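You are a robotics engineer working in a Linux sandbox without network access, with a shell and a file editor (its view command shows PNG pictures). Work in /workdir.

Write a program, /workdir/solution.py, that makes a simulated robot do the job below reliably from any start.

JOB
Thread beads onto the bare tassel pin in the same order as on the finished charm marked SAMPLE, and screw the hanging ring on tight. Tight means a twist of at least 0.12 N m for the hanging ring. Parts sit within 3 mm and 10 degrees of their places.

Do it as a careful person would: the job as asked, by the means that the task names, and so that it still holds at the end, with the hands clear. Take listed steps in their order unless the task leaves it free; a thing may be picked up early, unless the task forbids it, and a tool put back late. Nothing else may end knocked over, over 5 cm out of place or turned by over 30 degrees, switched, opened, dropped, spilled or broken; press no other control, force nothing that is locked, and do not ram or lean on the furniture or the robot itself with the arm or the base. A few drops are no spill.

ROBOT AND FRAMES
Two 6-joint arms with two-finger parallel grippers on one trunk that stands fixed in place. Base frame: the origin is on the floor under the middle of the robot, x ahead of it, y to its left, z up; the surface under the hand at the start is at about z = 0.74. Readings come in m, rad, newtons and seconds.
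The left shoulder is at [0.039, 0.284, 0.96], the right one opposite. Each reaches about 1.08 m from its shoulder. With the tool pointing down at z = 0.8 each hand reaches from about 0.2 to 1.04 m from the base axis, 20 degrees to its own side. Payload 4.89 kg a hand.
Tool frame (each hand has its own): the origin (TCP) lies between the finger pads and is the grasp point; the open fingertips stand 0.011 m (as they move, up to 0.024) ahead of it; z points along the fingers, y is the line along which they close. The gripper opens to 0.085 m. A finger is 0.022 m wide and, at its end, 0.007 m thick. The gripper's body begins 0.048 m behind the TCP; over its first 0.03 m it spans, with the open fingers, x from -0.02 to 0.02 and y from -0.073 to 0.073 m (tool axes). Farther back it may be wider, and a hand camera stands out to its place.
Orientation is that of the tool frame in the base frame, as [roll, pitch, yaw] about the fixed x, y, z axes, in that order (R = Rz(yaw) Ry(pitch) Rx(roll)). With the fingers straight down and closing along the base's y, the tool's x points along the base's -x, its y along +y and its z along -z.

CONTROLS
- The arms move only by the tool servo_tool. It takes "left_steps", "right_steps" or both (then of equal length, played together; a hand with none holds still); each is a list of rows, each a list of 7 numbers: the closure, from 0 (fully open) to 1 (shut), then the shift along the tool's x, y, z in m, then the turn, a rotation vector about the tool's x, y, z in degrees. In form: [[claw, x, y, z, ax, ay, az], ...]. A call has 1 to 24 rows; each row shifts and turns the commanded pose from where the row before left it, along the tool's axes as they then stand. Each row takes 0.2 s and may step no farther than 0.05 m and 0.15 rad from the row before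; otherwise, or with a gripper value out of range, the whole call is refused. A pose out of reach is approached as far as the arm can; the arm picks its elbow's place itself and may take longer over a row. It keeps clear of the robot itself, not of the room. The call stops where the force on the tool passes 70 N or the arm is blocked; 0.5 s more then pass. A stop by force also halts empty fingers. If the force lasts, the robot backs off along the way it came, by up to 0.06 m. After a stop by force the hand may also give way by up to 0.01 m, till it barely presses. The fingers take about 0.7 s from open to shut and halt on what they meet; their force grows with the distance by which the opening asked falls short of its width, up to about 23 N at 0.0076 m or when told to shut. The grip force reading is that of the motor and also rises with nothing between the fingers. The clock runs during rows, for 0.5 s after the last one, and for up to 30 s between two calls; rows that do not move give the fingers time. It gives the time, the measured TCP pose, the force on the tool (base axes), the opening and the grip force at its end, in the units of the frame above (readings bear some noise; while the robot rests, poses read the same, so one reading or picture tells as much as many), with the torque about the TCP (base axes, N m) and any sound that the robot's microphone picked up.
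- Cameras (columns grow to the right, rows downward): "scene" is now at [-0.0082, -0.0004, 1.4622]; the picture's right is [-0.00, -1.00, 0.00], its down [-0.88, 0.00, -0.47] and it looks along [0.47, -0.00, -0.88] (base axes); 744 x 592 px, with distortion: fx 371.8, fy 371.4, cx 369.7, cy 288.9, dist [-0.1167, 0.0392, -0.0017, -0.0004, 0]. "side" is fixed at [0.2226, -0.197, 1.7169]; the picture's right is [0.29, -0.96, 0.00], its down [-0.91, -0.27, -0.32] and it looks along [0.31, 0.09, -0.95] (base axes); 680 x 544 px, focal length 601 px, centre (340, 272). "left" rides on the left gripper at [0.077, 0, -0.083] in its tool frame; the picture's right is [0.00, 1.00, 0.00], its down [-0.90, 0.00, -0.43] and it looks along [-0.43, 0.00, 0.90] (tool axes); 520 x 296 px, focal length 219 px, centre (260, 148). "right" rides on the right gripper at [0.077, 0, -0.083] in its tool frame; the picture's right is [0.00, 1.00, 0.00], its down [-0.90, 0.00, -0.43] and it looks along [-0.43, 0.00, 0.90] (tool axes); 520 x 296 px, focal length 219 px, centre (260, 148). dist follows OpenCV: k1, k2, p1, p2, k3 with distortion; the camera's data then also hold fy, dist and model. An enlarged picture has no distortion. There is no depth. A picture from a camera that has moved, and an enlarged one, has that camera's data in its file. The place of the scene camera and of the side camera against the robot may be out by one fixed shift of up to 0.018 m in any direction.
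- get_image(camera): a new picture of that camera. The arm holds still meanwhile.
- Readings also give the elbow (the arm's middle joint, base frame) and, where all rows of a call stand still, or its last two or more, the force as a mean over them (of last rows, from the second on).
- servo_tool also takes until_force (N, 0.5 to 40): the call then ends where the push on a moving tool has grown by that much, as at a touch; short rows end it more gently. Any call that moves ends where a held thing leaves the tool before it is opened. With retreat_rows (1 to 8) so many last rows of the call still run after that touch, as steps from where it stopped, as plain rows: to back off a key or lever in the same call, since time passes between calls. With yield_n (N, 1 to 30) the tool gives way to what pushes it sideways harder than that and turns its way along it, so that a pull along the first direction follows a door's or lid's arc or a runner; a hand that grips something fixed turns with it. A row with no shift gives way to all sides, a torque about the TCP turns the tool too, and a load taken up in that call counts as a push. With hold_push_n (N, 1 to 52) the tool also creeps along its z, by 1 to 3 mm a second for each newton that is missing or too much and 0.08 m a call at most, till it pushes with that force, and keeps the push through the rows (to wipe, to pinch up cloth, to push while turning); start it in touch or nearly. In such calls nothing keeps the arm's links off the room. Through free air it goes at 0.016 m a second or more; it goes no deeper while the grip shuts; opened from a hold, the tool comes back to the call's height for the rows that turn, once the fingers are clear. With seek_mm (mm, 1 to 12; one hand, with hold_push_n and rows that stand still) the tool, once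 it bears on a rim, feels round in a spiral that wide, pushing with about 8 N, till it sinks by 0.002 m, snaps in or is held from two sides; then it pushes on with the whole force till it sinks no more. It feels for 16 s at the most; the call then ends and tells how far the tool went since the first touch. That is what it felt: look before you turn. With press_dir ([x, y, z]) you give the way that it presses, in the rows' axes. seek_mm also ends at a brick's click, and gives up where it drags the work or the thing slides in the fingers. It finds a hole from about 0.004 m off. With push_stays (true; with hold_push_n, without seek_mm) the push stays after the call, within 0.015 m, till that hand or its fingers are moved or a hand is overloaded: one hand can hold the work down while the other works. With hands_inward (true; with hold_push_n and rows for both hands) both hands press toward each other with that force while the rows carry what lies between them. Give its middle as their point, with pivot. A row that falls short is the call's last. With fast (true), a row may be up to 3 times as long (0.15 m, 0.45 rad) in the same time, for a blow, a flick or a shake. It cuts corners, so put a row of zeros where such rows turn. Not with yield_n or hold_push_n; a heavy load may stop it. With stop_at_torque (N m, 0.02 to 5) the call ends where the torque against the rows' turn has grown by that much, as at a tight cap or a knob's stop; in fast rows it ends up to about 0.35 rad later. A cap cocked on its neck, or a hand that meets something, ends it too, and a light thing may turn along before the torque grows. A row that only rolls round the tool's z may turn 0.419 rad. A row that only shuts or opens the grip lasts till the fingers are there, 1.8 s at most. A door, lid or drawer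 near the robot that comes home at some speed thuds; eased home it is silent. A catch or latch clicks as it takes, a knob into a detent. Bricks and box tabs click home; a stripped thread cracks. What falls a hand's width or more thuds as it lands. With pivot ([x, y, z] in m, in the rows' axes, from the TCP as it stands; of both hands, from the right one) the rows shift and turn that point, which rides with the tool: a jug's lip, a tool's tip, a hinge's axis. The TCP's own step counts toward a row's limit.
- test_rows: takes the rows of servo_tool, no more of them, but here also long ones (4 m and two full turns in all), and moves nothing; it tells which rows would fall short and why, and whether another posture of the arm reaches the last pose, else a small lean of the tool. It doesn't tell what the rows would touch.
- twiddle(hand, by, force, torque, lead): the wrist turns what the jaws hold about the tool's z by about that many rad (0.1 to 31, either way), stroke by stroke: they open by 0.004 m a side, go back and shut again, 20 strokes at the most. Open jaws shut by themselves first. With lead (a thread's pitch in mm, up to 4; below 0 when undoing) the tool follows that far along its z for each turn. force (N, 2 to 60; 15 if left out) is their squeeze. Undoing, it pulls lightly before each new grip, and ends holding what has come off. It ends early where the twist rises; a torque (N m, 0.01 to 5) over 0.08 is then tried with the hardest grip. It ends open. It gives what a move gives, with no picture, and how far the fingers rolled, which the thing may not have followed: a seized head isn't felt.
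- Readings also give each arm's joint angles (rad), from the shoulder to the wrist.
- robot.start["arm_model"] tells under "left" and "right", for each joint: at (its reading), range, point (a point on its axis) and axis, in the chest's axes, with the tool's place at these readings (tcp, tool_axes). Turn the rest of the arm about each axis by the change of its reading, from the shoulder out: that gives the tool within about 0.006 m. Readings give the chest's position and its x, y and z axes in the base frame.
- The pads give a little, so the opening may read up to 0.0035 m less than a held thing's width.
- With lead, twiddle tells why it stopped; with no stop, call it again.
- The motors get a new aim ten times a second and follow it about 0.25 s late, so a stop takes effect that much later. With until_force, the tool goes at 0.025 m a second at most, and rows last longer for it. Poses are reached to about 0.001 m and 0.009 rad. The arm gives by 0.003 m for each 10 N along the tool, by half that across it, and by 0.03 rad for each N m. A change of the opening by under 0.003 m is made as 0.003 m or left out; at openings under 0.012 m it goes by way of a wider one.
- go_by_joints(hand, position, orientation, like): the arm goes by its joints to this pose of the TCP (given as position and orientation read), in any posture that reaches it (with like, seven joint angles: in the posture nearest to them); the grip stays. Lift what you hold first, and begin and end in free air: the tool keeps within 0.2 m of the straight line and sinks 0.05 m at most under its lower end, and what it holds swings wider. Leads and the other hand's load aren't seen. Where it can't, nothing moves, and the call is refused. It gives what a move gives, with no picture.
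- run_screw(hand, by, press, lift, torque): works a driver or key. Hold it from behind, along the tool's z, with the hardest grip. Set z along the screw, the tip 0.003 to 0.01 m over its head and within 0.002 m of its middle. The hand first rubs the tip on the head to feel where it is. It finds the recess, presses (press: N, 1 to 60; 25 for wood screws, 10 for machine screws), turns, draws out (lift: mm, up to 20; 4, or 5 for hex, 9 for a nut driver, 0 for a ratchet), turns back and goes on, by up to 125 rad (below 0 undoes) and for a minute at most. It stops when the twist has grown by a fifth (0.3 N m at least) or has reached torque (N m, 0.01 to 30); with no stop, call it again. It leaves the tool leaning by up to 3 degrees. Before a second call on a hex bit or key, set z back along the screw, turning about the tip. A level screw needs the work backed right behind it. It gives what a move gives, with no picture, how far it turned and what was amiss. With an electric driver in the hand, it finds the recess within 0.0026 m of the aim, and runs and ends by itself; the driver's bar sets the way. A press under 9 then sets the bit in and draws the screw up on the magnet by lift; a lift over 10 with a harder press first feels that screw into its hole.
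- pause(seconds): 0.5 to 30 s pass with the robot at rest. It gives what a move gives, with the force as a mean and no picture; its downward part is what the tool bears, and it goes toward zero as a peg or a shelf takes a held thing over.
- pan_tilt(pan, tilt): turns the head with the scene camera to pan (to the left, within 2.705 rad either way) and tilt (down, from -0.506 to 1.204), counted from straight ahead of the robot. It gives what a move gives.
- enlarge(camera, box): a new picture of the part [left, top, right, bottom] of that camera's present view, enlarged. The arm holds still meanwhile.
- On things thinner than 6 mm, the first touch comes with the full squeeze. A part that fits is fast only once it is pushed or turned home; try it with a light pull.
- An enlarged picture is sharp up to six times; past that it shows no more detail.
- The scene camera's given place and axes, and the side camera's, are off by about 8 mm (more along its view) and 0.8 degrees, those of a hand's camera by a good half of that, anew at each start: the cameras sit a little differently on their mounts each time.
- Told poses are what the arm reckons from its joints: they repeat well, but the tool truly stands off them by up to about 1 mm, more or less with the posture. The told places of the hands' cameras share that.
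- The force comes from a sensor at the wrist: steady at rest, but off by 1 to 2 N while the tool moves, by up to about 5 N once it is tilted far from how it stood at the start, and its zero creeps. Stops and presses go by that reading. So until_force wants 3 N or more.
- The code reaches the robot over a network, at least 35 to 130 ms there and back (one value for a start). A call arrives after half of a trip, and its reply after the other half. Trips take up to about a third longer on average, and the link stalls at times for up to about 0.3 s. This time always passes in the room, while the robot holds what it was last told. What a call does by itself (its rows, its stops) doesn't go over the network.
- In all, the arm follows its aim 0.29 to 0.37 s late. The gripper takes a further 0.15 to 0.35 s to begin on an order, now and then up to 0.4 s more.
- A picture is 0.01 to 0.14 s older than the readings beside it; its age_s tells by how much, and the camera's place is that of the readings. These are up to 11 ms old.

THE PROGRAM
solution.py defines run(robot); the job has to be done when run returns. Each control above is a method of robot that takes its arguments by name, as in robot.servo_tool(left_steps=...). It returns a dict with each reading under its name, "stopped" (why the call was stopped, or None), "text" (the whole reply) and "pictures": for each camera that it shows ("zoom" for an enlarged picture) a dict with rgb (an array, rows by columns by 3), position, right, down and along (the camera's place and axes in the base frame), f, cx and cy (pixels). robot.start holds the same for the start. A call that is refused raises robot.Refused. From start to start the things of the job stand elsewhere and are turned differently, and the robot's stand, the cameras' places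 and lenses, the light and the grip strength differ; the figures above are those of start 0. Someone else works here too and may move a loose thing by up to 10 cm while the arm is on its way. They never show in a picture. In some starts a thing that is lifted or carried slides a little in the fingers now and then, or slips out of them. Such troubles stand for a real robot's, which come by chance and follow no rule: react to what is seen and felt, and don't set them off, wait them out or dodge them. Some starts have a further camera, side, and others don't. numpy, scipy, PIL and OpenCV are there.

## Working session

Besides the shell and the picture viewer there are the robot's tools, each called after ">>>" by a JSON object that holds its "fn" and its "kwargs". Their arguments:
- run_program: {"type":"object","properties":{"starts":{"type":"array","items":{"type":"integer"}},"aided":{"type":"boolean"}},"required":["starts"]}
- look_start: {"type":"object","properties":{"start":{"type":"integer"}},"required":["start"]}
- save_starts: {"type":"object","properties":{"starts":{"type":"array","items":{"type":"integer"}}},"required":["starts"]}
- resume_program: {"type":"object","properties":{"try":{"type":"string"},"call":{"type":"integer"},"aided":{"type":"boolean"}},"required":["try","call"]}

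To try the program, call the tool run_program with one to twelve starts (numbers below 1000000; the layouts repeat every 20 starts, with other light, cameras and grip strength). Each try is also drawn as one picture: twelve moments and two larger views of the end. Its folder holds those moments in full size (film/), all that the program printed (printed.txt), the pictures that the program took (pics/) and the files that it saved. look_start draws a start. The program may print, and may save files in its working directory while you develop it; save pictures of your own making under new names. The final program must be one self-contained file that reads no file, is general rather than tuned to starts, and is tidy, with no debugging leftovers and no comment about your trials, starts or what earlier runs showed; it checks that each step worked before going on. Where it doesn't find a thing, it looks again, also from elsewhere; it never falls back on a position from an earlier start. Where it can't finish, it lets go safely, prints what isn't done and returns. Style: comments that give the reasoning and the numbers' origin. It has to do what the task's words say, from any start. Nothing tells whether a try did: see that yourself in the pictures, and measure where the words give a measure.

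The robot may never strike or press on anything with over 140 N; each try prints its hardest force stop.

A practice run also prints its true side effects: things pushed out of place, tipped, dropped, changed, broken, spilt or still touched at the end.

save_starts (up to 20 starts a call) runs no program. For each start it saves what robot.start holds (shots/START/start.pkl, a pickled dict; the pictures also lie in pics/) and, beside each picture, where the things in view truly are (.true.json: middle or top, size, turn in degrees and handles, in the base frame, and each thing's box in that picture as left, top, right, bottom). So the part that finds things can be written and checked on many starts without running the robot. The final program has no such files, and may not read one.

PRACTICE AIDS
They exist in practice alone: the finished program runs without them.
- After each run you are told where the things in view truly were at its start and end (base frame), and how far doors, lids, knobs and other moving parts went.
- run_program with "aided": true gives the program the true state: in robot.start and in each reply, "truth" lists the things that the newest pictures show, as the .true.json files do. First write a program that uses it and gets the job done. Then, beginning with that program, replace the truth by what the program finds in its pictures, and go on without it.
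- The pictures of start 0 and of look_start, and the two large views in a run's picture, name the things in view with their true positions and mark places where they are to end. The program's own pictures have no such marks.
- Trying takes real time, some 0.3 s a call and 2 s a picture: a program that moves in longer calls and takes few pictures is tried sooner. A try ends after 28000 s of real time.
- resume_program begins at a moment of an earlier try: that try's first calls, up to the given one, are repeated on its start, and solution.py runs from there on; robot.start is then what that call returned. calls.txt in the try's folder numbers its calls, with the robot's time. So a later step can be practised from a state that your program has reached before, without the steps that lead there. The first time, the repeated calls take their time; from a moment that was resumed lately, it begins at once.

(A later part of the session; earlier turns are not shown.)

>>> {"fn": "run_program", "kwargs": {"starts": [240,241,242,243,244,245,246,247,248,249,252,272], "aided": false}}

```text
start 240: the program ran to its end; ended at 504 s after 316 calls; force stops 0; side effects: none; picture: runs/050_start240/film.png
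truly, at the start (base frame, m): gold spacer bead middle [0.332, 0.024, 0.744], turned 106.0 degrees; red barrel bead middle [0.232, -0.222, 0.749], turned 159.0 degrees; long amber bead middle [0.344, -0.104, 0.755], turned -123.0 degrees; black disc bead middle [0.294, -0.096, 0.744], turned 155.0 degrees; rose quartz bead middle [0.243, -0.102, 0.75], turned -45.0 degrees; white disc bead middle [0.557, -0.137, 0.744], turned -44.0 degrees; green jade bead middle [0.432, 0.132, 0.747], turned -100.0 degrees; gold spacer bead middle [0.49, -0.181, 0.744], turned -105.0 degrees; hanging ring middle [0.322, -0.162, 0.757], turned 96.0 degrees; finished charm middle [0.498, 0.06, 0.885], turned -90.0 degrees; rubber band tin middle [0.473, 0.29, 0.761], turned -93.0 degrees; tassel pin middle [0.438, -0.11, 0.871], turned -90.0 degrees; paper clip box middle [0.378, 0.29, 0.76], turned -86.0 degrees; purple amethyst bead middle [0.396, -0.365, 0.756], turned 90.0 degrees; bead board middle [0.398, -0.305, 0.743], turned -90.0 degrees; memo block middle [0.473, 0.425, 0.762], turned -88.0 degrees
truly, at the end (base frame, m): gold spacer bead middle [0.439, -0.11, 0.965], turned 79.0 degrees; red barrel bead middle [0.438, -0.11, 0.87], turned 66.0 degrees; long amber bead middle [0.438, -0.11, 0.894], turned -124.0 degrees; black disc bead middle [0.438, -0.109, 0.913], turned 134.0 degrees; rose quartz bead middle [0.438, -0.109, 0.928], turned -51.0 degrees; white disc bead middle [0.439, -0.11, 0.942], turned -47.0 degrees; green jade bead middle [0.438, -0.11, 0.954], turned -142.0 degrees; gold spacer bead middle [0.438, -0.11, 0.856], turned -82.0 degrees; hanging ring middle [0.438, -0.11, 0.987], turned 45.0 degrees
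The sample, from the bottom: gold spacer, red barrel, long amber, black disc, rose quartz, white disc, green jade, gold spacer
The ring took 4.1 turns, and a twist of 0.20 N m.
Done.

start 241: the program ran to its end; ended at 531 s after 327 calls; force stops 0; side effects: none; picture: runs/050_start241/film.png
truly, at the start (base frame, m): gold spacer bead middle [0.488, -0.289, 0.744], turned -83.0 degrees; red barrel bead middle [0.502, -0.236, 0.749], turned 68.0 degrees; long amber bead middle [0.592, -0.397, 0.755], turned 22.0 degrees; black disc bead middle [0.601, -0.098, 0.744], turned -92.0 degrees; rose quartz bead middle [0.748, 0.002, 0.75], turned 92.0 degrees; white disc bead middle [0.759, -0.061, 0.744], turned -18.0 degrees; green jade bead middle [0.648, 0.049, 0.747], turned -152.0 degrees; gold spacer bead middle [0.56, -0.085, 0.744], turned 160.0 degrees; hanging ring middle [0.688, -0.396, 0.757], turned -29.0 degrees; finished charm middle [0.748, 0.11, 0.885], turned -90.0 degrees; tassel pin middle [0.688, -0.06, 0.871], turned -90.0 degrees; blue barrel bead middle [0.584, -0.252, 0.755], turned 90.0 degrees
truly, at the end (base frame, m): gold spacer bead middle [0.688, -0.06, 0.856], turned -110.0 degrees; red barrel bead middle [0.688, -0.06, 0.87], turned 71.0 degrees; long amber bead middle [0.688, -0.06, 0.894], turned 109.0 degrees; black disc bead middle [0.688, -0.06, 0.913], turned -107.0 degrees; rose quartz bead middle [0.689, -0.06, 0.928], turned 99.0 degrees; white disc bead middle [0.689, -0.06, 0.942], turned -11.0 degrees; green jade bead middle [0.688, -0.059, 0.954], turned -152.0 degrees; gold spacer bead middle [0.688, -0.059, 0.965], turned 129.0 degrees; hanging ring middle [0.688, -0.06, 0.987],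 turned -50.0 degrees
The sample, from the bottom: gold spacer, red barrel, long amber, black disc, rose quartz, white disc, green jade, gold spacer
The ring took 4.1 turns, and a twist of 0.20 N m.
Done.

start 242: the program ran to its end; ended at 480 s after 322 calls; force stops 0; side effects: none; picture: runs/050_start242/film.png
truly, at the start (base frame, m): gold spacer bead middle [0.625, 0.035, 0.744], turned -53.0 degrees; red barrel bead middle [0.436, -0.201, 0.749], turned -178.0 degrees; long amber bead middle [0.766, -0.349, 0.755], turned -77.0 degrees; black disc bead middle [0.485, -0.369, 0.744], turned -38.0 degrees; rose quartz bead middle [0.592, -0.144, 0.756], turned 175.0 degrees; white disc bead middle [0.707, -0.426, 0.744], turned 124.0 degrees; green jade bead middle [0.453, 0.104, 0.747], turned -121.0 degrees; gold spacer bead middle [0.547, -0.02, 0.744], turned -1.0 degrees; hanging ring middle [0.472, -0.087, 0.757], turned 2.0 degrees; finished charm middle [0.698, 0.11, 0.885], turned -90.0 degrees; tassel pin middle [0.638, -0.06, 0.871], turned -90.0 degrees; blue barrel bead middle [0.566, -0.226, 0.755], turned 87.0 degrees; purple amethyst bead middle [0.625, -0.292, 0.756], turned 87.0 degrees; bead board middle [0.63, -0.232, 0.743], turned -93.0 degrees; paper clip box middle [0.578, 0.34, 0.76], turned -86.0 degrees; staple box middle [0.483, 0.34, 0.759], turned -95.0 degrees
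truly, at the end (base frame, m): gold spacer bead middle [0.638, -0.06, 0.965], turned -81.0 degrees; red barrel bead middle [0.638, -0.06, 0.87], turned 174.0 degrees; long amber bead middle [0.638, -0.06, 0.894], turned -48.0 degrees; black disc bead middle [0.638, -0.06, 0.913], turned -23.0 degrees; rose quartz bead middle [0.638, -0.059, 0.928], turned 153.0 degrees; white disc bead middle [0.638, -0.06, 0.942], turned -166.0 degrees; green jade bead middle [0.639, -0.06, 0.954], turned -138.0 degrees; gold spacer bead middle [0.638, -0.06, 0.856], turned -20.0 degrees; hanging ring middle [0.638, -0.06, 0.987], turned -42.0 degrees
The sample, from the bottom: gold spacer, red barrel, long amber, black disc, rose quartz, white disc, green jade, gold spacer
The ring took 4.1 turns, and a twist of 0.20 N m.
Done.

start 243: the program ran to its end; ended at 635 s after 394 calls; force stops 0; side effects: none; picture: runs/050_start243/film.png
truly, at the start (base frame, m): gold spacer bead middle [0.966, -0.012, 0.744], turned -39.0 degrees; red barrel bead middle [0.813, 0.05, 0.749], turned -55.0 degrees; long amber bead middle [0.723, 0.246, 0.755], turned -135.0 degrees; black disc bead middle [1.034, 0.236, 0.75], turned 146.0 degrees; rose quartz bead middle [0.766, 0.146, 0.75], turned 53.0 degrees; white disc bead middle [0.664, 0.356, 0.744], turned -162.0 degrees; green jade bead middle [0.717, 0.31, 0.747], turned 119.0 degrees; gold spacer bead middle [0.654, 0.274, 0.744], turned 55.0 degrees; hanging ring middle [0.871, 0.085, 0.757], turned -14.0 degrees; finished charm middle [0.734, 0.465, 0.885], turned -45.0 degrees; staple box middle [0.419, 0.476, 0.759], turned -50.0 degrees; paper clip box middle [0.486, 0.543, 0.76], turned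 -41.0 degrees
truly, at the end (base frame, m): gold spacer bead middle [0.812, 0.303, 0.856], turned -33.0 degrees; red barrel bead middle [0.811, 0.303, 0.87], turned -60.0 degrees; long amber bead middle [0.811, 0.303, 0.894], turned -123.0 degrees; black disc bead middle [0.812, 0.303, 0.913], turned 20.0 degrees; rose quartz bead middle [0.811, 0.303, 0.928], turned 53.0 degrees; white disc bead middle [0.812, 0.302, 0.942], turned -165.0 degrees; green jade bead middle [0.812, 0.303, 0.954], turned 116.0 degrees; gold spacer bead middle [0.812, 0.303, 0.965], turned 40.0 degrees; hanging ring middle [0.812, 0.303, 0.987], turned 6.0 degrees
The sample, from the bottom: gold spacer, red barrel, long amber, black disc, rose quartz, white disc, green jade, gold spacer
Trying again: the gold spacer was not seen where it had been.
Trying again: the gold spacer could not be put over the tip as it was held.
The ring took 4.1 turns, and a twist of 0.22 N m.
Done.

start 244: the program ran to its end; ended at 528 s after 338 calls; force stops 0; side effects: none; picture: runs/050_start244/film.png
truly, at the start (base frame, m): gold spacer bead middle [0.64, -0.245, 0.75], turned 11.0 degrees; red barrel bead middle [0.525, -0.399, 0.749], turned -15.0 degrees; long amber bead middle [0.625, 0.024, 0.755], turned -156.0 degrees; black disc bead middle [0.698, -0.16, 0.748], turned 92.0 degrees; rose quartz bead middle [0.765, -0.162, 0.75], turned -173.0 degrees; white disc bead middle [0.497, -0.274, 0.748], turned -87.0 degrees; green jade bead middle [0.487, -0.008, 0.747], turned -179.0 degrees; gold spacer bead middle [0.742, -0.04, 0.744], turned -9.0 degrees; hanging ring middle [0.538, 0.112, 0.757], turned 65.0 degrees; finished charm middle [0.748,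 0.11, 0.885], turned -90.0 degrees; blue barrel bead middle [0.534, -0.256, 0.755], turned 92.0 degrees; tassel pin middle [0.688, -0.06, 0.871], turned -90.0 degrees; purple amethyst bead middle [0.598, -0.317, 0.756], turned 92.0 degrees; bead board middle [0.598, -0.256, 0.743], turned -88.0 degrees; staple box middle [0.533, 0.34, 0.759], turned -95.0 degrees
truly, at the end (base frame, m): gold spacer bead middle [0.688, -0.06, 0.856], turned 21.0 degrees; red barrel bead middle [0.688, -0.06, 0.87], turned 92.0 degrees; long amber bead middle [0.689, -0.06, 0.894], turned -174.0 degrees; black disc bead middle [0.688, -0.06, 0.913], turned 102.0 degrees; rose quartz bead middle [0.689, -0.06, 0.928], turned -170.0 degrees; white disc bead middle [0.688, -0.06, 0.942], turned 166.0 degrees; green jade bead middle [0.688, -0.061, 0.954], turned 173.0 degrees; gold spacer bead middle [0.688, -0.061, 0.965], turned -82.0 degrees; hanging ring middle [0.688, -0.06, 0.987], turned 7.0 degrees
The sample, from the bottom: gold spacer, red barrel, long amber, black disc, rose quartz, white disc, green jade, gold spacer
The ring took 4.1 turns, and a twist of 0.27 N m.
Done.

start 245: the program ran to its end; ended at 514 s after 322 calls; force stops 0; side effects: none; picture: runs/050_start245/film.png
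truly, at the start (base frame, m): gold spacer bead middle [0.515, -0.056, 0.744], turned -137.0 degrees; red barrel bead middle [0.699, -0.245, 0.749], turned -111.0 degrees; long amber bead middle [0.661, -0.02, 0.755], turned -19.0 degrees; black disc bead middle [0.503, -0.252, 0.75], turned -115.0 degrees; rose quartz bead middle [0.598, -0.248, 0.756], turned 35.0 degrees; white disc bead middle [0.416, -0.072, 0.744], turned -111.0 degrees; green jade bead middle [0.558, 0.155, 0.747], turned -130.0 degrees; gold spacer bead middle [0.521, 0.053, 0.744], turned -41.0 degrees; hanging ring middle [0.552, -0.228, 0.763], turned -51.0 degrees; finished charm middle [0.648, 0.11, 0.885], turned -90.0 degrees; tassel pin middle [0.588, -0.06, 0.871], turned -90.0 degrees; paper clip box middle [0.528, 0.34, 0.76], turned -86.0 degrees; rubber band tin middle [0.623, 0.34, 0.761], turned -93.0 degrees; staple box middle [0.433, 0.34, 0.759], turned -95.0 degrees; blue barrel bead middle [0.464, -0.27, 0.755], turned 94.0 degrees; purple amethyst bead middle [0.53, -0.329, 0.756], turned 94.0 degrees
truly, at the end (base frame, m): gold spacer bead middle [0.588, -0.061, 0.965], turned -149.0 degrees; red barrel bead middle [0.588, -0.06, 0.87], turned -99.0 degrees; long amber bead middle [0.588, -0.06, 0.894], turned -14.0 degrees; black disc bead middle [0.588, -0.06, 0.913], turned -106.0 degrees; rose quartz bead middle [0.588, -0.06, 0.928], turned 61.0 degrees; white disc bead middle [0.588, -0.06, 0.942], turned -138.0 degrees; green jade bead middle [0.588, -0.06, 0.954], turned -147.0 degrees; gold spacer bead middle [0.588, -0.06, 0.856], turned -67.0 degrees; hanging ring middle [0.588, -0.06, 0.987], turned -75.0 degrees
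The sample, from the bottom: gold spacer, red barrel, long amber, black disc, rose quartz, white disc, green jade, gold spacer
The ring took 4.1 turns, and a twist of 0.23 N m.
Done.

start 246: the program ran to its end; ended at 560 s after 359 calls; force stops 0; side effects: none; picture: runs/050_start246/film.png
truly, at the start (base frame, m): gold spacer bead middle [0.299, -0.209, 0.744], turned -152.0 degrees; red barrel bead middle [0.621, -0.038, 0.749], turned 161.0 degrees; long amber bead middle [0.527, -0.425, 0.755], turned 88.0 degrees; black disc bead middle [0.585, -0.302, 0.744], turned -118.0 degrees; rose quartz bead middle [0.302, -0.104, 0.75], turned -165.0 degrees; white disc bead middle [0.412, -0.066, 0.744], turned 166.0 degrees; green jade bead middle [0.648, -0.091, 0.747], turned -80.0 degrees; gold spacer bead middle [0.394, 0.008, 0.744], turned 82.0 degrees; hanging ring middle [0.412, -0.386, 0.757], turned 172.0 degrees; finished charm middle [0.548, 0.11, 0.885], turned -90.0 degrees; tassel pin middle [0.488, -0.06, 0.871], turned -90.0 degrees; purple amethyst bead middle [0.446, -0.315, 0.756], turned 90.0 degrees; bead board middle [0.448, -0.255, 0.743], turned -90.0 degrees; blue barrel bead middle [0.384, -0.252, 0.755], turned 90.0 degrees
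truly, at the end (base frame, m): gold spacer bead middle [0.488, -0.06, 0.856], turned -139.0 degrees; red barrel bead middle [0.488, -0.06, 0.87], turned 155.0 degrees; long amber bead middle [0.489, -0.06, 0.894], turned 171.0 degrees; black disc bead middle [0.488, -0.06, 0.913], turned -95.0 degrees; rose quartz bead middle [0.488, -0.06, 0.928], turned -177.0 degrees; white disc bead middle [0.488, -0.059, 0.942], turned 153.0 degrees; green jade bead middle [0.488, -0.06, 0.954], turned 12.0 degrees; gold spacer bead middle [0.488, -0.06, 0.965], turned 69.0 degrees; hanging ring middle [0.488, -0.06, 0.987], turned -177.0 degrees
The sample, from the bottom: gold spacer, red barrel, long amber, black disc, rose quartz, white disc, green jade, gold spacer
The ring took 4.1 turns, and a twist of 0.24 N m.
Done.

start 247: the program ran to its end; ended at 514 s after 326 calls; force stops 0; side effects: none; picture: runs/050_start247/film.png
truly, at the start (base frame, m): gold spacer bead middle [0.619, 0.0, 0.744], turned -43.0 degrees; red barrel bead middle [0.678, -0.145, 0.75], turned -174.0 degrees; long amber bead middle [0.806, -0.174, 0.755], turned 20.0 degrees; black disc bead middle [0.652, 0.049, 0.744], turned -10.0 degrees; rose quartz bead middle [0.628, -0.245, 0.756], turned -124.0 degrees; white disc bead middle [0.601, -0.174, 0.75], turned -29.0 degrees; green jade bead middle [0.556, 0.114, 0.747], turned 135.0 degrees; gold spacer bead middle [0.538, 0.008, 0.744], turned -145.0 degrees; hanging ring middle [0.609, -0.093, 0.757], turned 149.0 degrees; finished charm middle [0.748, 0.11, 0.885], turned -90.0 degrees; purple amethyst bead middle [0.609, -0.315, 0.756], turned 88.0 degrees; bead board middle [0.613, -0.255, 0.743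], turned -92.0 degrees; tassel pin middle [0.688, -0.06, 0.871], turned -90.0 degrees; blue barrel bead middle [0.549, -0.25, 0.755], turned 88.0 degrees; staple box middle [0.533, 0.34, 0.759], turned -95.0 degrees; paper clip box middle [0.628, 0.34, 0.76], turned -86.0 degrees
truly, at the end (base frame, m): gold spacer bead middle [0.688, -0.06, 0.856], turned -68.0 degrees; red barrel bead middle [0.688, -0.06, 0.87], turned -11.0 degrees; long amber bead middle [0.688, -0.06, 0.894], turned 12.0 degrees; black disc bead middle [0.688, -0.06, 0.913], turned -25.0 degrees; rose quartz bead middle [0.688, -0.06, 0.928], turned -91.0 degrees; white disc bead middle [0.689, -0.06, 0.942], turned -20.0 degrees; green jade bead middle [0.689, -0.06, 0.954], turned 109.0 degrees; gold spacer bead middle [0.688, -0.06, 0.965], turned -161.0 degrees; hanging ring middle [0.688, -0.06, 0.987], turned 91.0 degrees
The sample, from the bottom: gold spacer, red barrel, long amber, black disc, rose quartz, white disc, green jade, gold spacer
Trying again: the gold spacer was not seen where it had been.
The ring took 4.1 turns, and a twist of 0.26 N m.
Done.

start 248: the program ran to its end; ended at 585 s after 359 calls; force stops 0; side effects: none; picture: runs/050_start248/film.png
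truly, at the start (base frame, m): gold spacer bead middle [0.597, -0.058, 0.744], turned -10.0 degrees; red barrel bead middle [0.649, -0.17, 0.749], turned -48.0 degrees; long amber bead middle [0.456, 0.004, 0.752], turned -91.0 degrees; black disc bead middle [0.524, -0.189, 0.75], turned -35.0 degrees; rose quartz bead middle [0.422, -0.391, 0.75], turned -4.0 degrees; white disc bead middle [0.575, -0.382, 0.744], turned -23.0 degrees; green jade bead middle [0.353, 0.103, 0.747], turned -14.0 degrees; gold spacer bead middle [0.573, -0.01, 0.744], turned 145.0 degrees; hanging ring middle [0.42, 0.038, 0.757], turned 13.0 degrees; finished charm middle [0.548, 0.11, 0.885], turned -90.0 degrees; tassel pin middle [0.488, -0.06, 0.871], turned -90.0 degrees; rubber band tin middle [0.523, 0.34, 0.761], turned -93.0 degrees; paper clip box middle [0.428, 0.34, 0.76], turned -86.0 degrees; purple amethyst bead middle [0.439, -0.299, 0.756], turned 89.0 degrees; staple box middle [0.333, 0.34, 0.759], turned -95.0 degrees; bead board middle [0.443, -0.239, 0.743], turned -91.0 degrees
truly, at the end (base frame, m): gold spacer bead middle [0.488, -0.059, 0.965], turned -10.0 degrees; red barrel bead middle [0.488, -0.06, 0.87], turned -63.0 degrees; long amber bead middle [0.488, -0.059, 0.894], turned -85.0 degrees; black disc bead middle [0.488, -0.06, 0.913], turned -26.0 degrees; rose quartz bead middle [0.488, -0.059, 0.928], turned 23.0 degrees; white disc bead middle [0.488, -0.059, 0.942], turned 5.0 degrees; green jade bead middle [0.488, -0.059, 0.954], turned -53.0 degrees; gold spacer bead middle [0.488, -0.06, 0.856], turned 153.0 degrees; hanging ring middle [0.488, -0.06, 0.987], turned -49.0 degrees
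The sample, from the bottom: gold spacer, red barrel, long amber, black disc, rose quartz, white disc, green jade, gold spacer
Trying again: the long amber was not seen where it had been.
Trying again: the long amber could not be put over the tip as it was held.
The ring took 4.1 turns, and a twist of 0.21 N m.
Done.

start 249: the program ran to its end; ended at 543 s after 333 calls; force stops 0; side effects: none; picture: runs/050_start249/film.png
truly, at the start (base frame, m): gold spacer bead middle [0.45, 0.015, 0.744], turned -100.0 degrees; red barrel bead middle [0.704, -0.145, 0.749], turned 101.0 degrees; long amber bead middle [0.519, -0.4, 0.755], turned -173.0 degrees; black disc bead middle [0.688, 0.002, 0.744], turned -2.0 degrees; rose quartz bead middle [0.675, -0.088, 0.75], turned 36.0 degrees; white disc bead middle [0.551, 0.056, 0.744], turned -87.0 degrees; green jade bead middle [0.393, -0.211, 0.747], turned 121.0 degrees; gold spacer bead middle [0.521, -0.019, 0.744], turned 17.0 degrees; hanging ring middle [0.725, -0.322, 0.757], turned 100.0 degrees; finished charm middle [0.648, 0.11, 0.885], turned -90.0 degrees; tassel pin middle [0.588, -0.06, 0.871], turned -90.0 degrees; paper clip box middle [0.528, 0.34, 0.76], turned -86.0 degrees; rubber band tin middle [0.623, 0.34, 0.761], turned -93.0 degrees; purple amethyst bead middle [0.546, -0.315, 0.756], turned 90.0 degrees; blue barrel bead middle [0.484, -0.252, 0.755], turned 90.0 degrees; staple box middle [0.433, 0.34, 0.759], turned -95.0 degrees
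truly, at the end (base frame, m): gold spacer bead middle [0.588, -0.06, 0.856], turned -102.0 degrees; red barrel bead middle [0.588, -0.06, 0.87], turned 102.0 degrees; long amber bead middle [0.588, -0.06, 0.894], turned -94.0 degrees; black disc bead middle [0.588, -0.06, 0.913], turned -21.0 degrees; rose quartz bead middle [0.588, -0.06, 0.928], turned 30.0 degrees; white disc bead middle [0.588, -0.06, 0.942], turned -111.0 degrees; green jade bead middle [0.588, -0.06, 0.954], turned 145.0 degrees; gold spacer bead middle [0.588, -0.06, 0.965], turned -8.0 degrees; hanging ring middle [0.588, -0.06, 0.987], turned 80.0 degrees
The sample, from the bottom: gold spacer, red barrel, long amber, black disc, rose quartz, white disc, green jade, gold spacer
The ring took 4.1 turns, and a twist of 0.25 N m.
Done.

start 252: the program ran to its end; ended at 548 s after 369 calls; force stops 0; side effects: none; picture: runs/050_start252/film.png
truly, at the start (base frame, m): gold spacer bead middle [0.777, 0.187, 0.744], turned 37.0 degrees; red barrel bead middle [0.707, 0.39, 0.749], turned -79.0 degrees; long amber bead middle [0.93, -0.07, 0.755], turned 124.0 degrees; black disc bead middle [0.952, 0.331, 0.744], turned -97.0 degrees; rose quartz bead middle [0.87, 0.388, 0.75], turned 52.0 degrees; white disc bead middle [0.76, 0.131, 0.744], turned -94.0 degrees; green jade bead middle [0.836, 0.221, 0.747], turned 52.0 degrees; gold spacer bead middle [0.588, 0.263, 0.744], turned -142.0 degrees; hanging ring middle [0.609, 0.325, 0.757], turned -25.0 degrees; staple box middle [0.419, 0.476, 0.759], turned -50.0 degrees; paper clip box middle [0.486, 0.543, 0.76], turned -41.0 degrees; finished charm middle [0.734, 0.465, 0.885], turned -45.0 degrees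; rubber band tin middle [0.554, 0.61, 0.761], turned -48.0 degrees; mini stapler middle [0.395, 0.635, 0.763], turned -51.0 degrees; blank card box middle [0.327, 0.568, 0.76], turned -42.0 degrees; memo block middle [0.458, 0.706, 0.762], turned -43.0 degrees
truly, at the end (base frame, m): gold spacer bead middle [0.811, 0.302, 0.856], turned 20.0 degrees; red barrel bead middle [0.812, 0.303, 0.87], turned -65.0 degrees; long amber bead middle [0.812, 0.303, 0.894], turned 25.0 degrees; black disc bead middle [0.812, 0.303, 0.913], turned -61.0 degrees; rose quartz bead middle [0.812, 0.302, 0.928], turned 33.0 degrees; white disc bead middle [0.812, 0.302, 0.942], turned -81.0 degrees; green jade bead middle [0.812, 0.303, 0.954], turned 56.0 degrees; gold spacer bead middle [0.812, 0.303, 0.965], turned -147.0 degrees; hanging ring middle [0.812, 0.303, 0.987], turned -61.0 degrees
The sample, from the bottom: gold spacer, red barrel, long amber, black disc, rose quartz, white disc, green jade, gold spacer
The ring took 4.1 turns, and a twist of 0.20 N m.
Done.

start 272: the program ran to its end; ended at 564 s after 354 calls; force stops 0; side effects: none; picture: runs/050_start272/film.png
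truly, at the start (base frame, m): gold spacer bead middle [0.777, 0.187, 0.744], turned 37.0 degrees; red barrel bead middle [0.707, 0.39, 0.749], turned -79.0 degrees; long amber bead middle [0.93, -0.07, 0.755], turned 124.0 degrees; black disc bead middle [0.952, 0.331, 0.744], turned -97.0 degrees; rose quartz bead middle [0.87, 0.388, 0.75], turned 52.0 degrees; white disc bead middle [0.76, 0.131, 0.744], turned -94.0 degrees; green jade bead middle [0.836, 0.221, 0.747], turned 52.0 degrees; gold spacer bead middle [0.588, 0.263, 0.744], turned -142.0 degrees; hanging ring middle [0.609, 0.325, 0.757], turned -25.0 degrees; finished charm middle [0.734, 0.465, 0.885], turned -45.0 degrees; paper clip box middle [0.486, 0.543, 0.76], turned -41.0 degrees; staple box middle [0.419, 0.476, 0.759], turned -50.0 degrees; rubber band tin middle [0.554, 0.61, 0.761], turned -48.0 degrees; mini stapler middle [0.395, 0.635, 0.763], turned -51.0 degrees; blank card box middle [0.327, 0.568, 0.76], turned -42.0 degrees; memo block middle [0.458, 0.706, 0.762], turned -43.0 degrees
truly, at the end (base frame, m): gold spacer bead middle [0.812, 0.302, 0.856], turned 21.0 degrees; red barrel bead middle [0.812, 0.303, 0.87], turned -104.0 degrees; long amber bead middle [0.811, 0.303, 0.894], turned 24.0 degrees; black disc bead middle [0.811, 0.303, 0.913], turned -66.0 degrees; rose quartz bead middle [0.812, 0.303, 0.928], turned 32.0 degrees; white disc bead middle [0.812, 0.303, 0.942], turned -80.0 degrees; green jade bead middle [0.812, 0.303, 0.954], turned 51.0 degrees; gold spacer bead middle [0.812, 0.303, 0.965], turned -148.0 degrees; hanging ring middle [0.812, 0.303, 0.987], turned -96.0 degrees
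The sample, from the bottom: gold spacer, red barrel, long amber, black disc, rose quartz, white disc, green jade, gold spacer
The ring took 4.1 turns, and a twist of 0.22 N m.
Done.
```

>>> {"fn": "run_program", "kwargs": {"starts": [250,251,253,254,255,256,257,258,259,263,268,292], "aided": false}}

```text
start 250: the program ran to its end; ended at 585 s after 383 calls; force stops 0; side effects: none; picture: runs/051_start250/film.png
truly, at the start (base frame, m): gold spacer bead middle [0.509, -0.424, 0.744], turned -59.0 degrees; red barrel bead middle [0.674, -0.253, 0.75], turned 70.0 degrees; long amber bead middle [0.45, -0.108, 0.755], turned 112.0 degrees; black disc bead middle [0.447, 0.064, 0.744], turned 61.0 degrees; rose quartz bead middle [0.74, -0.332, 0.75], turned 27.0 degrees; white disc bead middle [0.399, -0.208, 0.744], turned -38.0 degrees; green jade bead middle [0.577, 0.089, 0.747], turned -42.0 degrees; gold spacer bead middle [0.696, -0.099, 0.744], turned -164.0 degrees; hanging ring middle [0.666, -0.008, 0.757], turned 79.0 degrees; finished charm middle [0.648, 0.11, 0.885], turned -90.0 degrees; tassel pin middle [0.588, -0.06, 0.871], turned -90.0 degrees; paper clip box middle [0.528, 0.34, 0.76], turned -86.0 degrees; rubber band tin middle [0.623, 0.34, 0.761], turned -93.0 degrees; staple box middle [0.433, 0.34, 0.759], turned -95.0 degrees; purple amethyst bead middle [0.557, -0.324, 0.756], turned 90.0 degrees; bead board middle [0.559, -0.263, 0.743], turned -90.0 degrees
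truly, at the end (base frame, m): gold spacer bead middle [0.588, -0.06, 0.965], turned -9.0 degrees; red barrel bead middle [0.588, -0.06, 0.87], turned -175.0 degrees; long amber bead middle [0.588, -0.06, 0.894], turned 113.0 degrees; black disc bead middle [0.587, -0.06, 0.913], turned 30.0 degrees; rose quartz bead middle [0.588, -0.059, 0.928], turned 44.0 degrees; white disc bead middle [0.588, -0.06, 0.942], turned -51.0 degrees; green jade bead middle [0.588, -0.06, 0.954], turned -84.0 degrees; gold spacer bead middle [0.588, -0.061, 0.856], turned -152.0 degrees; hanging ring middle [0.588, -0.06, 0.987], turned 11.0 degrees
The sample, from the bottom: gold spacer, red barrel, long amber, black disc, rose quartz, white disc, green jade, gold spacer
Trying again: the right arm was stopped: stopped in row 6 (right hand): the held thing left the tool; the commanded pose is now the measured one.
Trying again: the right arm was stopped: stopped in row 6 (right hand): the held thing left the tool; the commanded pose is now the measured one.
The ring took 4.1 turns, and a twist of 0.24 N m.
Done.

start 251: the program ran to its end; ended at 576 s after 338 calls; force stops 0; side effects: none; picture: runs/051_start251/film.png
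truly, at the start (base frame, m): gold spacer bead middle [0.406, -0.051, 0.744], turned -75.0 degrees; red barrel bead middle [0.566, -0.178, 0.755], turned 161.0 degrees; long amber bead middle [0.507, -0.434, 0.755], turned 112.0 degrees; black disc bead middle [0.646, -0.12, 0.744], turned -40.0 degrees; rose quartz bead middle [0.391, -0.443, 0.75], turned 166.0 degrees; white disc bead middle [0.627, -0.055, 0.744], turned -154.0 degrees; green jade bead middle [0.439, 0.002, 0.747], turned -115.0 degrees; gold spacer bead middle [0.43, 0.164, 0.744], turned 95.0 degrees; hanging ring middle [0.555, -0.244, 0.763], turned 158.0 degrees; finished charm middle [0.598, 0.11, 0.885], turned -90.0 degrees; tassel pin middle [0.538, -0.06, 0.871], turned -90.0 degrees; purple amethyst bead middle [0.496, -0.316, 0.756], turned 90.0 degrees; blue barrel bead middle [0.434, -0.252, 0.755], turned 90.0 degrees; bead board middle [0.498, -0.255, 0.743], turned -90.0 degrees
truly, at the end (base frame, m): gold spacer bead middle [0.538, -0.06, 0.856], turned -78.0 degrees; red barrel bead middle [0.538, -0.06, 0.87], turned -170.0 degrees; long amber bead middle [0.538, -0.059, 0.894], turned -164.0 degrees; black disc bead middle [0.538, -0.06, 0.913], turned -29.0 degrees; rose quartz bead middle [0.538, -0.06, 0.928], turned -72.0 degrees; white disc bead middle [0.538, -0.06, 0.942], turned -149.0 degrees; green jade bead middle [0.538, -0.06, 0.954], turned -137.0 degrees; gold spacer bead middle [0.538, -0.06, 0.965], turned 58.0 degrees; hanging ring middle [0.538, -0.06, 0.987], turned 144.0 degrees
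The sample, from the bottom: gold spacer, red barrel, long amber, black disc, rose quartz, white disc, green jade, gold spacer
Trying again: the long amber was not seen where it had been.
The ring took 4.1 turns, and a twist of 0.21 N m.
Done.

start 253: the program ran to its end; ended at 550 s after 345 calls; force stops 0; side effects: none; picture: runs/051_start253/film.png
truly, at the start (base frame, m): gold spacer bead middle [0.512, -0.447, 0.744], turned 81.0 degrees; red barrel bead middle [0.323, -0.199, 0.755], turned -78.0 degrees; long amber bead middle [0.507, -0.408, 0.755], turned -91.0 degrees; black disc bead middle [0.383, -0.052, 0.744], turned -16.0 degrees; rose quartz bead middle [0.574, -0.051, 0.75], turned -106.0 degrees; white disc bead middle [0.555, -0.237, 0.744], turned -137.0 degrees; green jade bead middle [0.274, -0.081, 0.747], turned 133.0 degrees; gold spacer bead middle [0.399, 0.118, 0.744], turned 180.0 degrees; hanging ring middle [0.609, -0.142, 0.757], turned 160.0 degrees; finished charm middle [0.548, 0.11, 0.885], turned -90.0 degrees; tassel pin middle [0.488, -0.06, 0.871], turned -90.0 degrees; purple amethyst bead middle [0.419, -0.315, 0.756], turned 92.0 degrees; blue barrel bead middle [0.354, -0.254, 0.755], turned 92.0 degrees; bead board middle [0.418, -0.255, 0.743], turned -88.0 degrees
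truly, at the end (base frame, m): gold spacer bead middle [0.488, -0.06, 0.965], turned 145.0 degrees; red barrel bead middle [0.488, -0.06, 0.87], turned -38.0 degrees; long amber bead middle [0.488, -0.059, 0.894], turned -6.0 degrees; black disc bead middle [0.488, -0.06, 0.913], turned -29.0 degrees; rose quartz bead middle [0.488, -0.059, 0.928], turned -93.0 degrees; white disc bead middle [0.488, -0.06, 0.942], turned -119.0 degrees; green jade bead middle [0.488, -0.06, 0.954], turned 95.0 degrees; gold spacer bead middle [0.487, -0.06, 0.856], turned 176.0 degrees; hanging ring middle [0.488, -0.06, 0.987], turned 126.0 degrees
The sample, from the bottom: gold spacer, red barrel, long amber, black disc, rose quartz, white disc, green jade, gold spacer
The ring took 4.1 turns, and a twist of 0.20 N m.
Done.

start 254: the program ran to its end; ended at 503 s after 312 calls; force stops 0; side effects: none; picture: runs/051_start254/film.png
truly, at the start (base frame, m): gold spacer bead middle [0.493, -0.171, 0.744], turned -2.0 degrees; red barrel bead middle [0.736, -0.16, 0.749], turned 108.0 degrees; long amber bead middle [0.494, -0.415, 0.755], turned 9.0 degrees; black disc bead middle [0.727, -0.367, 0.75], turned 44.0 degrees; rose quartz bead middle [0.626, -0.245, 0.756], turned 14.0 degrees; white disc bead middle [0.533, -0.108, 0.744], turned 139.0 degrees; green jade bead middle [0.608, 0.107, 0.747], turned -22.0 degrees; gold spacer bead middle [0.589, -0.004, 0.744], turned -42.0 degrees; hanging ring middle [0.597, -0.143, 0.757], turned 44.0 degrees; finished charm middle [0.748, 0.06, 0.885], turned -90.0 degrees; purple amethyst bead middle [0.67, -0.358, 0.756], turned 95.0 degrees; blue barrel bead middle [0.603, -0.301, 0.755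], turned 95.0 degrees; bead board middle [0.667, -0.298, 0.743], turned -85.0 degrees; staple box middle [0.533, 0.29, 0.759], turned -95.0 degrees; tassel pin middle [0.688, -0.11, 0.871], turned -90.0 degrees; paper clip box middle [0.628, 0.29, 0.76], turned -86.0 degrees
truly, at the end (base frame, m): gold spacer bead middle [0.688, -0.11, 0.965], turned -21.0 degrees; red barrel bead middle [0.688, -0.109, 0.87], turned 114.0 degrees; long amber bead middle [0.688, -0.109, 0.894], turned 27.0 degrees; black disc bead middle [0.688, -0.109, 0.913], turned 48.0 degrees; rose quartz bead middle [0.688, -0.11, 0.928], turned 28.0 degrees; white disc bead middle [0.688, -0.109, 0.942], turned 132.0 degrees; green jade bead middle [0.688, -0.11, 0.954], turned -63.0 degrees; gold spacer bead middle [0.688, -0.109, 0.856], turned -44.0 degrees; hanging ring middle [0.688, -0.11, 0.987], turned 0.0 degrees
The sample, from the bottom: gold spacer, red barrel, long amber, black disc, rose quartz, white disc, green jade, gold spacer
The ring took 4.1 turns, and a twist of 0.23 N m.
Done.

start 255: the program ran to its end; ended at 520 s after 324 calls; force stops 0; side effects: none; picture: runs/051_start255/film.png
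truly, at the start (base frame, m): gold spacer bead middle [0.405, -0.252, 0.744], turned -133.0 degrees; red barrel bead middle [0.703, 0.015, 0.749], turned 120.0 degrees; long amber bead middle [0.665, -0.386, 0.755], turned -108.0 degrees; black disc bead middle [0.563, 0.055, 0.744], turned -25.0 degrees; rose quartz bead middle [0.513, -0.079, 0.75], turned -63.0 degrees; white disc bead middle [0.771, -0.226, 0.744], turned -162.0 degrees; green jade bead middle [0.676, -0.042, 0.747], turned 147.0 degrees; gold spacer bead middle [0.501, -0.019, 0.744], turned -62.0 degrees; hanging ring middle [0.418, -0.364, 0.757], turned -112.0 degrees; finished charm middle [0.648, 0.11, 0.885], turned -90.0 degrees; tassel pin middle [0.588, -0.06, 0.871], turned -90.0 degrees; blue barrel bead middle [0.484, -0.252, 0.755], turned 90.0 degrees; purple amethyst bead middle [0.546, -0.316, 0.756], turned 90.0 degrees; bead board middle [0.548, -0.255, 0.743], turned -90.0 degrees; paper clip box middle [0.528, 0.34, 0.76], turned -86.0 degrees; rubber band tin middle [0.623, 0.34, 0.761], turned -93.0 degrees
truly, at the end (base frame, m): gold spacer bead middle [0.588, -0.06, 0.856], turned -115.0 degrees; red barrel bead middle [0.588, -0.06, 0.87], turned 142.0 degrees; long amber bead middle [0.588, -0.059, 0.894], turned -83.0 degrees; black disc bead middle [0.588, -0.059, 0.913], turned -28.0 degrees; rose quartz bead middle [0.588, -0.06, 0.928], turned -89.0 degrees; white disc bead middle [0.588, -0.06, 0.942], turned -153.0 degrees; green jade bead middle [0.588, -0.06, 0.954], turned 148.0 degrees; gold spacer bead middle [0.588, -0.06, 0.965], turned -82.0 degrees; hanging ring middle [0.588, -0.06, 0.987], turned -110.0 degrees
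The sample, from the bottom: gold spacer, red barrel, long amber, black disc, rose quartz, white disc, green jade, gold spacer
The ring took 4.1 turns, and a twist of 0.22 N m.
Done.

start 256: the program ran to its end; ended at 499 s after 313 calls; force stops 0; side effects: none; picture: runs/051_start256/film.png
truly, at the start (base frame, m): gold spacer bead middle [0.466, -0.104, 0.744], turned -93.0 degrees; red barrel bead middle [0.624, -0.136, 0.749], turned -52.0 degrees; long amber bead middle [0.658, -0.058, 0.755], turned -76.0 degrees; black disc bead middle [0.354, -0.175, 0.744], turned -69.0 degrees; rose quartz bead middle [0.384, -0.112, 0.75], turned -149.0 degrees; white disc bead middle [0.629, -0.005, 0.744], turned -116.0 degrees; green jade bead middle [0.466, 0.103, 0.747], turned 91.0 degrees; gold spacer bead middle [0.429, -0.056, 0.744], turned 55.0 degrees; hanging ring middle [0.429, 0.211, 0.757], turned -149.0 degrees; finished charm middle [0.598, 0.11, 0.885], turned -90.0 degrees; tassel pin middle [0.538, -0.06, 0.871], turned -90.0 degrees; purple amethyst bead middle [0.496, -0.316, 0.756], turned 90.0 degrees; blue barrel bead middle [0.434, -0.252, 0.755], turned 90.0 degrees; rubber band tin middle [0.573, 0.34, 0.761], turned -93.0 degrees; bead board middle [0.498, -0.255, 0.743], turned -90.0 degrees; paper clip box middle [0.478, 0.34, 0.76], turned -86.0 degrees
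truly, at the end (base frame, m): gold spacer bead middle [0.538, -0.06, 0.965], turned -87.0 degrees; red barrel bead middle [0.538, -0.06, 0.87], turned 14.0 degrees; long amber bead middle [0.538, -0.06, 0.894], turned -51.0 degrees; black disc bead middle [0.538, -0.06, 0.913], turned -78.0 degrees; rose quartz bead middle [0.538, -0.06, 0.928], turned -163.0 degrees; white disc bead middle [0.538, -0.06, 0.942], turned -145.0 degrees; green jade bead middle [0.538, -0.06, 0.954], turned 55.0 degrees; gold spacer bead middle [0.538, -0.06, 0.856], turned 84.0 degrees; hanging ring middle [0.538, -0.06, 0.987], turned 138.0 degrees
The sample, from the bottom: gold spacer, red barrel, long amber, black disc, rose quartz, white disc, green jade, gold spacer
The ring took 4.1 turns, and a twist of 0.20 N m.
Done.

start 257: the program ran to its end; ended at 501 s after 317 calls; force stops 0; side effects: none; picture: runs/051_start257/film.png
truly, at the start (base frame, m): gold spacer bead middle [0.545, 0.002, 0.744], turned 8.0 degrees; red barrel bead middle [0.462, -0.435, 0.749], turned -115.0 degrees; long amber bead middle [0.563, -0.467, 0.755], turned 71.0 degrees; black disc bead middle [0.588, -0.007, 0.744], turned -154.0 degrees; rose quartz bead middle [0.795, -0.216, 0.75], turned -41.0 degrees; white disc bead middle [0.528, -0.152, 0.744], turned 35.0 degrees; green jade bead middle [0.5, 0.026, 0.747], turned -87.0 degrees; gold spacer bead middle [0.497, -0.102, 0.744], turned -59.0 degrees; hanging ring middle [0.714, -0.078, 0.757], turned 155.0 degrees; finished charm middle [0.698, 0.06, 0.885], turned -90.0 degrees; paper clip box middle [0.578, 0.29, 0.76], turned -86.0 degrees; staple box middle [0.483, 0.29, 0.759], turned -95.0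 degrees; tassel pin middle [0.638, -0.11, 0.871], turned -90.0 degrees; purple amethyst bead middle [0.596, -0.365, 0.756], turned 90.0 degrees; rubber band tin middle [0.673, 0.29, 0.761], turned -93.0 degrees; blue barrel bead middle [0.534, -0.302, 0.755], turned 90.0 degrees
truly, at the end (base frame, m): gold spacer bead middle [0.638, -0.109, 0.965], turned -24.0 degrees; red barrel bead middle [0.639, -0.109, 0.87], turned -89.0 degrees; long amber bead middle [0.638, -0.11, 0.894], turned 158.0 degrees; black disc bead middle [0.638, -0.109, 0.913], turned -173.0 degrees; rose quartz bead middle [0.638, -0.109, 0.928], turned -31.0 degrees; white disc bead middle [0.638, -0.109, 0.942], turned 22.0 degrees; green jade bead middle [0.638, -0.109, 0.954], turned -139.0 degrees; gold spacer bead middle [0.638, -0.109, 0.856], turned -67.0 degrees; hanging ring middle [0.638, -0.11, 0.987], turned 133.0 degrees
The sample, from the bottom: gold spacer, red barrel, long amber, black disc, rose quartz, white disc, green jade, gold spacer
The ring took 4.1 turns, and a twist of 0.20 N m.
Done.

start 258: the program ran to its end; ended at 528 s after 333 calls; force stops 0; side effects: none; picture: runs/051_start258/film.png
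truly, at the start (base frame, m): gold spacer bead middle [0.452, 0.04, 0.744], turned 16.0 degrees; red barrel bead middle [0.459, -0.467, 0.749], turned -157.0 degrees; long amber bead middle [0.572, -0.243, 0.752], turned 96.0 degrees; black disc bead middle [0.35, 0.005, 0.744], turned 41.0 degrees; rose quartz bead middle [0.572, -0.107, 0.75], turned 55.0 degrees; white disc bead middle [0.695, -0.341, 0.744], turned -98.0 degrees; green jade bead middle [0.323, -0.202, 0.747], turned 127.0 degrees; gold spacer bead middle [0.351, -0.09, 0.744], turned 134.0 degrees; hanging ring middle [0.4, -0.067, 0.757], turned -11.0 degrees; finished charm middle [0.548, 0.06, 0.885], turned -90.0 degrees; tassel pin middle [0.488, -0.11, 0.871], turned -90.0 degrees; purple amethyst bead middle [0.446, -0.366, 0.756], turned 90.0 degrees; bead board middle [0.448, -0.305, 0.743], turned -90.0 degrees; rubber band tin middle [0.523, 0.29, 0.761], turned -93.0 degrees; paper clip box middle [0.428, 0.29, 0.76], turned -86.0 degrees; blue barrel bead middle [0.384, -0.302, 0.755], turned 90.0 degrees
truly, at the end (base frame, m): gold spacer bead middle [0.488, -0.11, 0.965], turned -20.0 degrees; red barrel bead middle [0.488, -0.11, 0.87], turned -130.0 degrees; long amber bead middle [0.488, -0.11, 0.894], turned -23.0 degrees; black disc bead middle [0.488, -0.109, 0.913], turned 18.0 degrees; rose quartz bead middle [0.489, -0.11, 0.928], turned 76.0 degrees; white disc bead middle [0.488, -0.11, 0.942], turned -99.0 degrees; green jade bead middle [0.488, -0.11, 0.954], turned 156.0 degrees; gold spacer bead middle [0.488, -0.11, 0.856], turned 125.0 degrees; hanging ring middle [0.488, -0.11, 0.987], turned -80.0 degrees
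The sample, from the bottom: gold spacer, red barrel, long amber, black disc, rose quartz, white disc, green jade, gold spacer
The ring took 4.1 turns, and a twist of 0.21 N m.
Done.

start 259: the program ran to its end; ended at 515 s after 326 calls; force stops 0; side effects: none; picture: runs/051_start259/film.png
truly, at the start (base frame, m): gold spacer bead middle [0.678, -0.405, 0.744], turned -98.0 degrees; red barrel bead middle [0.836, -0.197, 0.749], turned -175.0 degrees; long amber bead middle [0.559, 0.086, 0.755], turned 148.0 degrees; black disc bead middle [0.668, 0.038, 0.744], turned 101.0 degrees; rose quartz bead middle [0.631, -0.109, 0.75], turned 123.0 degrees; white disc bead middle [0.554, -0.299, 0.75], turned 18.0 degrees; green jade bead middle [0.796, -0.062, 0.747], turned -4.0 degrees; gold spacer bead middle [0.578, -0.053, 0.744], turned -68.0 degrees; hanging ring middle [0.625, 0.02, 0.757], turned -36.0 degrees; finished charm middle [0.748, 0.11, 0.885], turned -90.0 degrees; purple amethyst bead middle [0.635, -0.319, 0.756], turned 88.0 degrees; blue barrel bead middle [0.575, -0.254, 0.755], turned 88.0 degrees; bead board middle [0.639, -0.259, 0.743], turned -92.0 degrees; staple box middle [0.533, 0.34, 0.759], turned -95.0 degrees; paper clip box middle [0.628, 0.34, 0.76], turned -86.0 degrees; rubber band tin middle [0.723, 0.34, 0.761], turned -93.0 degrees
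truly, at the end (base frame, m): gold spacer bead middle [0.688, -0.059, 0.965], turned -41.0 degrees; red barrel bead middle [0.687, -0.06, 0.87], turned -175.0 degrees; long amber bead middle [0.688, -0.06, 0.894], turned 128.0 degrees; black disc bead middle [0.688, -0.059, 0.913], turned 88.0 degrees; rose quartz bead middle [0.689, -0.059, 0.928], turned 116.0 degrees; white disc bead middle [0.688, -0.059, 0.942], turned 33.0 degrees; green jade bead middle [0.688, -0.059, 0.954], turned 7.0 degrees; gold spacer bead middle [0.688, -0.06, 0.856], turned -107.0 degrees; hanging ring middle [0.688, -0.06, 0.987], turned -88.0 degrees
The sample, from the bottom: gold spacer, red barrel, long amber, black disc, rose quartz, white disc, green jade, gold spacer
Trying again: the red barrel was not seen where it had been.
The ring took 4.1 turns, and a twist of 0.22 N m.
Done.

start 263: the program ran to its end; ended at 579 s after 383 calls; force stops 0; side effects: none; picture: runs/051_start263/film.png
truly, at the start (base frame, m): gold spacer bead middle [0.966, -0.012, 0.744], turned -39.0 degrees; red barrel bead middle [0.813, 0.05, 0.749], turned -55.0 degrees; long amber bead middle [0.723, 0.246, 0.755], turned -135.0 degrees; black disc bead middle [1.034, 0.236, 0.75], turned 146.0 degrees; rose quartz bead middle [0.766, 0.146, 0.75], turned 53.0 degrees; white disc bead middle [0.664, 0.356, 0.744], turned -162.0 degrees; green jade bead middle [0.717, 0.31, 0.747], turned 119.0 degrees; gold spacer bead middle [0.654, 0.274, 0.744], turned 55.0 degrees; hanging ring middle [0.871, 0.085, 0.757], turned -14.0 degrees; finished charm middle [0.734, 0.465, 0.885], turned -45.0 degrees; staple box middle [0.419, 0.476, 0.759], turned -50.0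 degrees
truly, at the end (base frame, m): gold spacer bead middle [0.812, 0.303, 0.856], turned -112.0 degrees; red barrel bead middle [0.812, 0.303, 0.87], turned -13.0 degrees; long amber bead middle [0.812, 0.303, 0.894], turned -128.0 degrees; black disc bead middle [0.811, 0.303, 0.913], turned -34.0 degrees; rose quartz bead middle [0.812, 0.303, 0.928], turned 64.0 degrees; white disc bead middle [0.812, 0.303, 0.942], turned -178.0 degrees; green jade bead middle [0.812, 0.303, 0.954], turned 104.0 degrees; gold spacer bead middle [0.812, 0.303, 0.965], turned 43.0 degrees; hanging ring middle [0.812, 0.303, 0.987], turned 1.0 degrees
The sample, from the bottom: gold spacer, red barrel, long amber, black disc, rose quartz, white disc, green jade, gold spacer
The ring took 4.1 turns, and a twist of 0.22 N m.
Done.

start 268: the program ran to its end; ended at 642 s after 378 calls; force stops 0; side effects: none; picture: runs/051_start268/film.png
truly, at the start (base frame, m): gold spacer bead middle [0.597, -0.058, 0.744], turned -10.0 degrees; red barrel bead middle [0.649, -0.17, 0.749], turned -48.0 degrees; long amber bead middle [0.456, 0.004, 0.752], turned -91.0 degrees; black disc bead middle [0.524, -0.189, 0.75], turned -35.0 degrees; rose quartz bead middle [0.422, -0.391, 0.75], turned -4.0 degrees; white disc bead middle [0.575, -0.382, 0.744], turned -23.0 degrees; green jade bead middle [0.353, 0.103, 0.747], turned -14.0 degrees; gold spacer bead middle [0.573, -0.01, 0.744], turned 145.0 degrees; hanging ring middle [0.42, 0.038, 0.757], turned 13.0 degrees; finished charm middle [0.548, 0.11, 0.885], turned -90.0 degrees; purple amethyst bead middle [0.439, -0.299, 0.756], turned 89.0 degrees; tassel pin middle [0.488, -0.06, 0.871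], turned -90.0 degrees; bead board middle [0.443, -0.239, 0.743], turned -91.0 degrees; blue barrel bead middle [0.379, -0.235, 0.755], turned 89.0 degrees; rubber band tin middle [0.523, 0.34, 0.761], turned -93.0 degrees; paper clip box middle [0.428, 0.34, 0.76], turned -86.0 degrees
truly, at the end (base frame, m): gold spacer bead middle [0.488, -0.06, 0.856], turned -44.0 degrees; red barrel bead middle [0.488, -0.06, 0.87], turned -25.0 degrees; long amber bead middle [0.489, -0.06, 0.894], turned -25.0 degrees; black disc bead middle [0.488, -0.06, 0.913], turned -10.0 degrees; rose quartz bead middle [0.488, -0.06, 0.928], turned 49.0 degrees; white disc bead middle [0.488, -0.06, 0.942], turned 0.0 degrees; green jade bead middle [0.488, -0.06, 0.954], turned -59.0 degrees; gold spacer bead middle [0.488, -0.06, 0.965], turned 134.0 degrees; hanging ring middle [0.488, -0.06, 0.987], turned -40.0 degrees
The sample, from the bottom: gold spacer, red barrel, long amber, black disc, rose quartz, white disc, green jade, gold spacer
Trying again: the fingers got no proper hold of the long amber.
Trying again: the right arm was stopped: stopped in row 16 (right hand): the held thing left the tool; the commanded pose is now the measured one.
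The ring took 4.1 turns, and a twist of 0.22 N m.
Done.

start 292: the program ran to its end; ended at 553 s after 334 calls; force stops 0; side effects: none; picture: runs/051_start292/film.png
truly, at the start (base frame, m): gold spacer bead middle [0.777, 0.187, 0.744], turned 37.0 degrees; red barrel bead middle [0.707, 0.39, 0.749], turned -79.0 degrees; long amber bead middle [0.93, -0.07, 0.755], turned 124.0 degrees; black disc bead middle [0.952, 0.331, 0.744], turned -97.0 degrees; rose quartz bead middle [0.87, 0.388, 0.75], turned 52.0 degrees; white disc bead middle [0.76, 0.131, 0.744], turned -94.0 degrees; green jade bead middle [0.836, 0.221, 0.747], turned 52.0 degrees; gold spacer bead middle [0.588, 0.263, 0.744], turned -142.0 degrees; hanging ring middle [0.609, 0.325, 0.757], turned -25.0 degrees; finished charm middle [0.734, 0.465, 0.885], turned -45.0 degrees; paper clip box middle [0.486, 0.543, 0.76], turned -41.0 degrees; staple box middle [0.419, 0.476, 0.759], turned -50.0 degrees; rubber band tin middle [0.554, 0.61, 0.761], turned -48.0 degrees; mini stapler middle [0.395, 0.635, 0.763], turned -51.0 degrees; blank card box middle [0.327, 0.568, 0.76], turned -42.0 degrees; memo block middle [0.458, 0.706, 0.762], turned -43.0 degrees
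truly, at the end (base frame, m): gold spacer bead middle [0.812, 0.303, 0.856], turned 28.0 degrees; red barrel bead middle [0.812, 0.303, 0.87], turned -129.0 degrees; long amber bead middle [0.811, 0.303, 0.894], turned 14.0 degrees; black disc bead middle [0.812, 0.303, 0.913], turned -63.0 degrees; rose quartz bead middle [0.811, 0.303, 0.928], turned 66.0 degrees; white disc bead middle [0.812, 0.303, 0.942], turned -95.0 degrees; green jade bead middle [0.812, 0.303, 0.954], turned 48.0 degrees; gold spacer bead middle [0.812, 0.303, 0.965], turned -121.0 degrees; hanging ring middle [0.812, 0.303, 0.987], turned -109.0 degrees
The sample, from the bottom: gold spacer, red barrel, long amber, black disc, rose quartz, white disc, green jade, gold spacer
The ring took 4.1 turns, and a twist of 0.22 N m.
Done.
```

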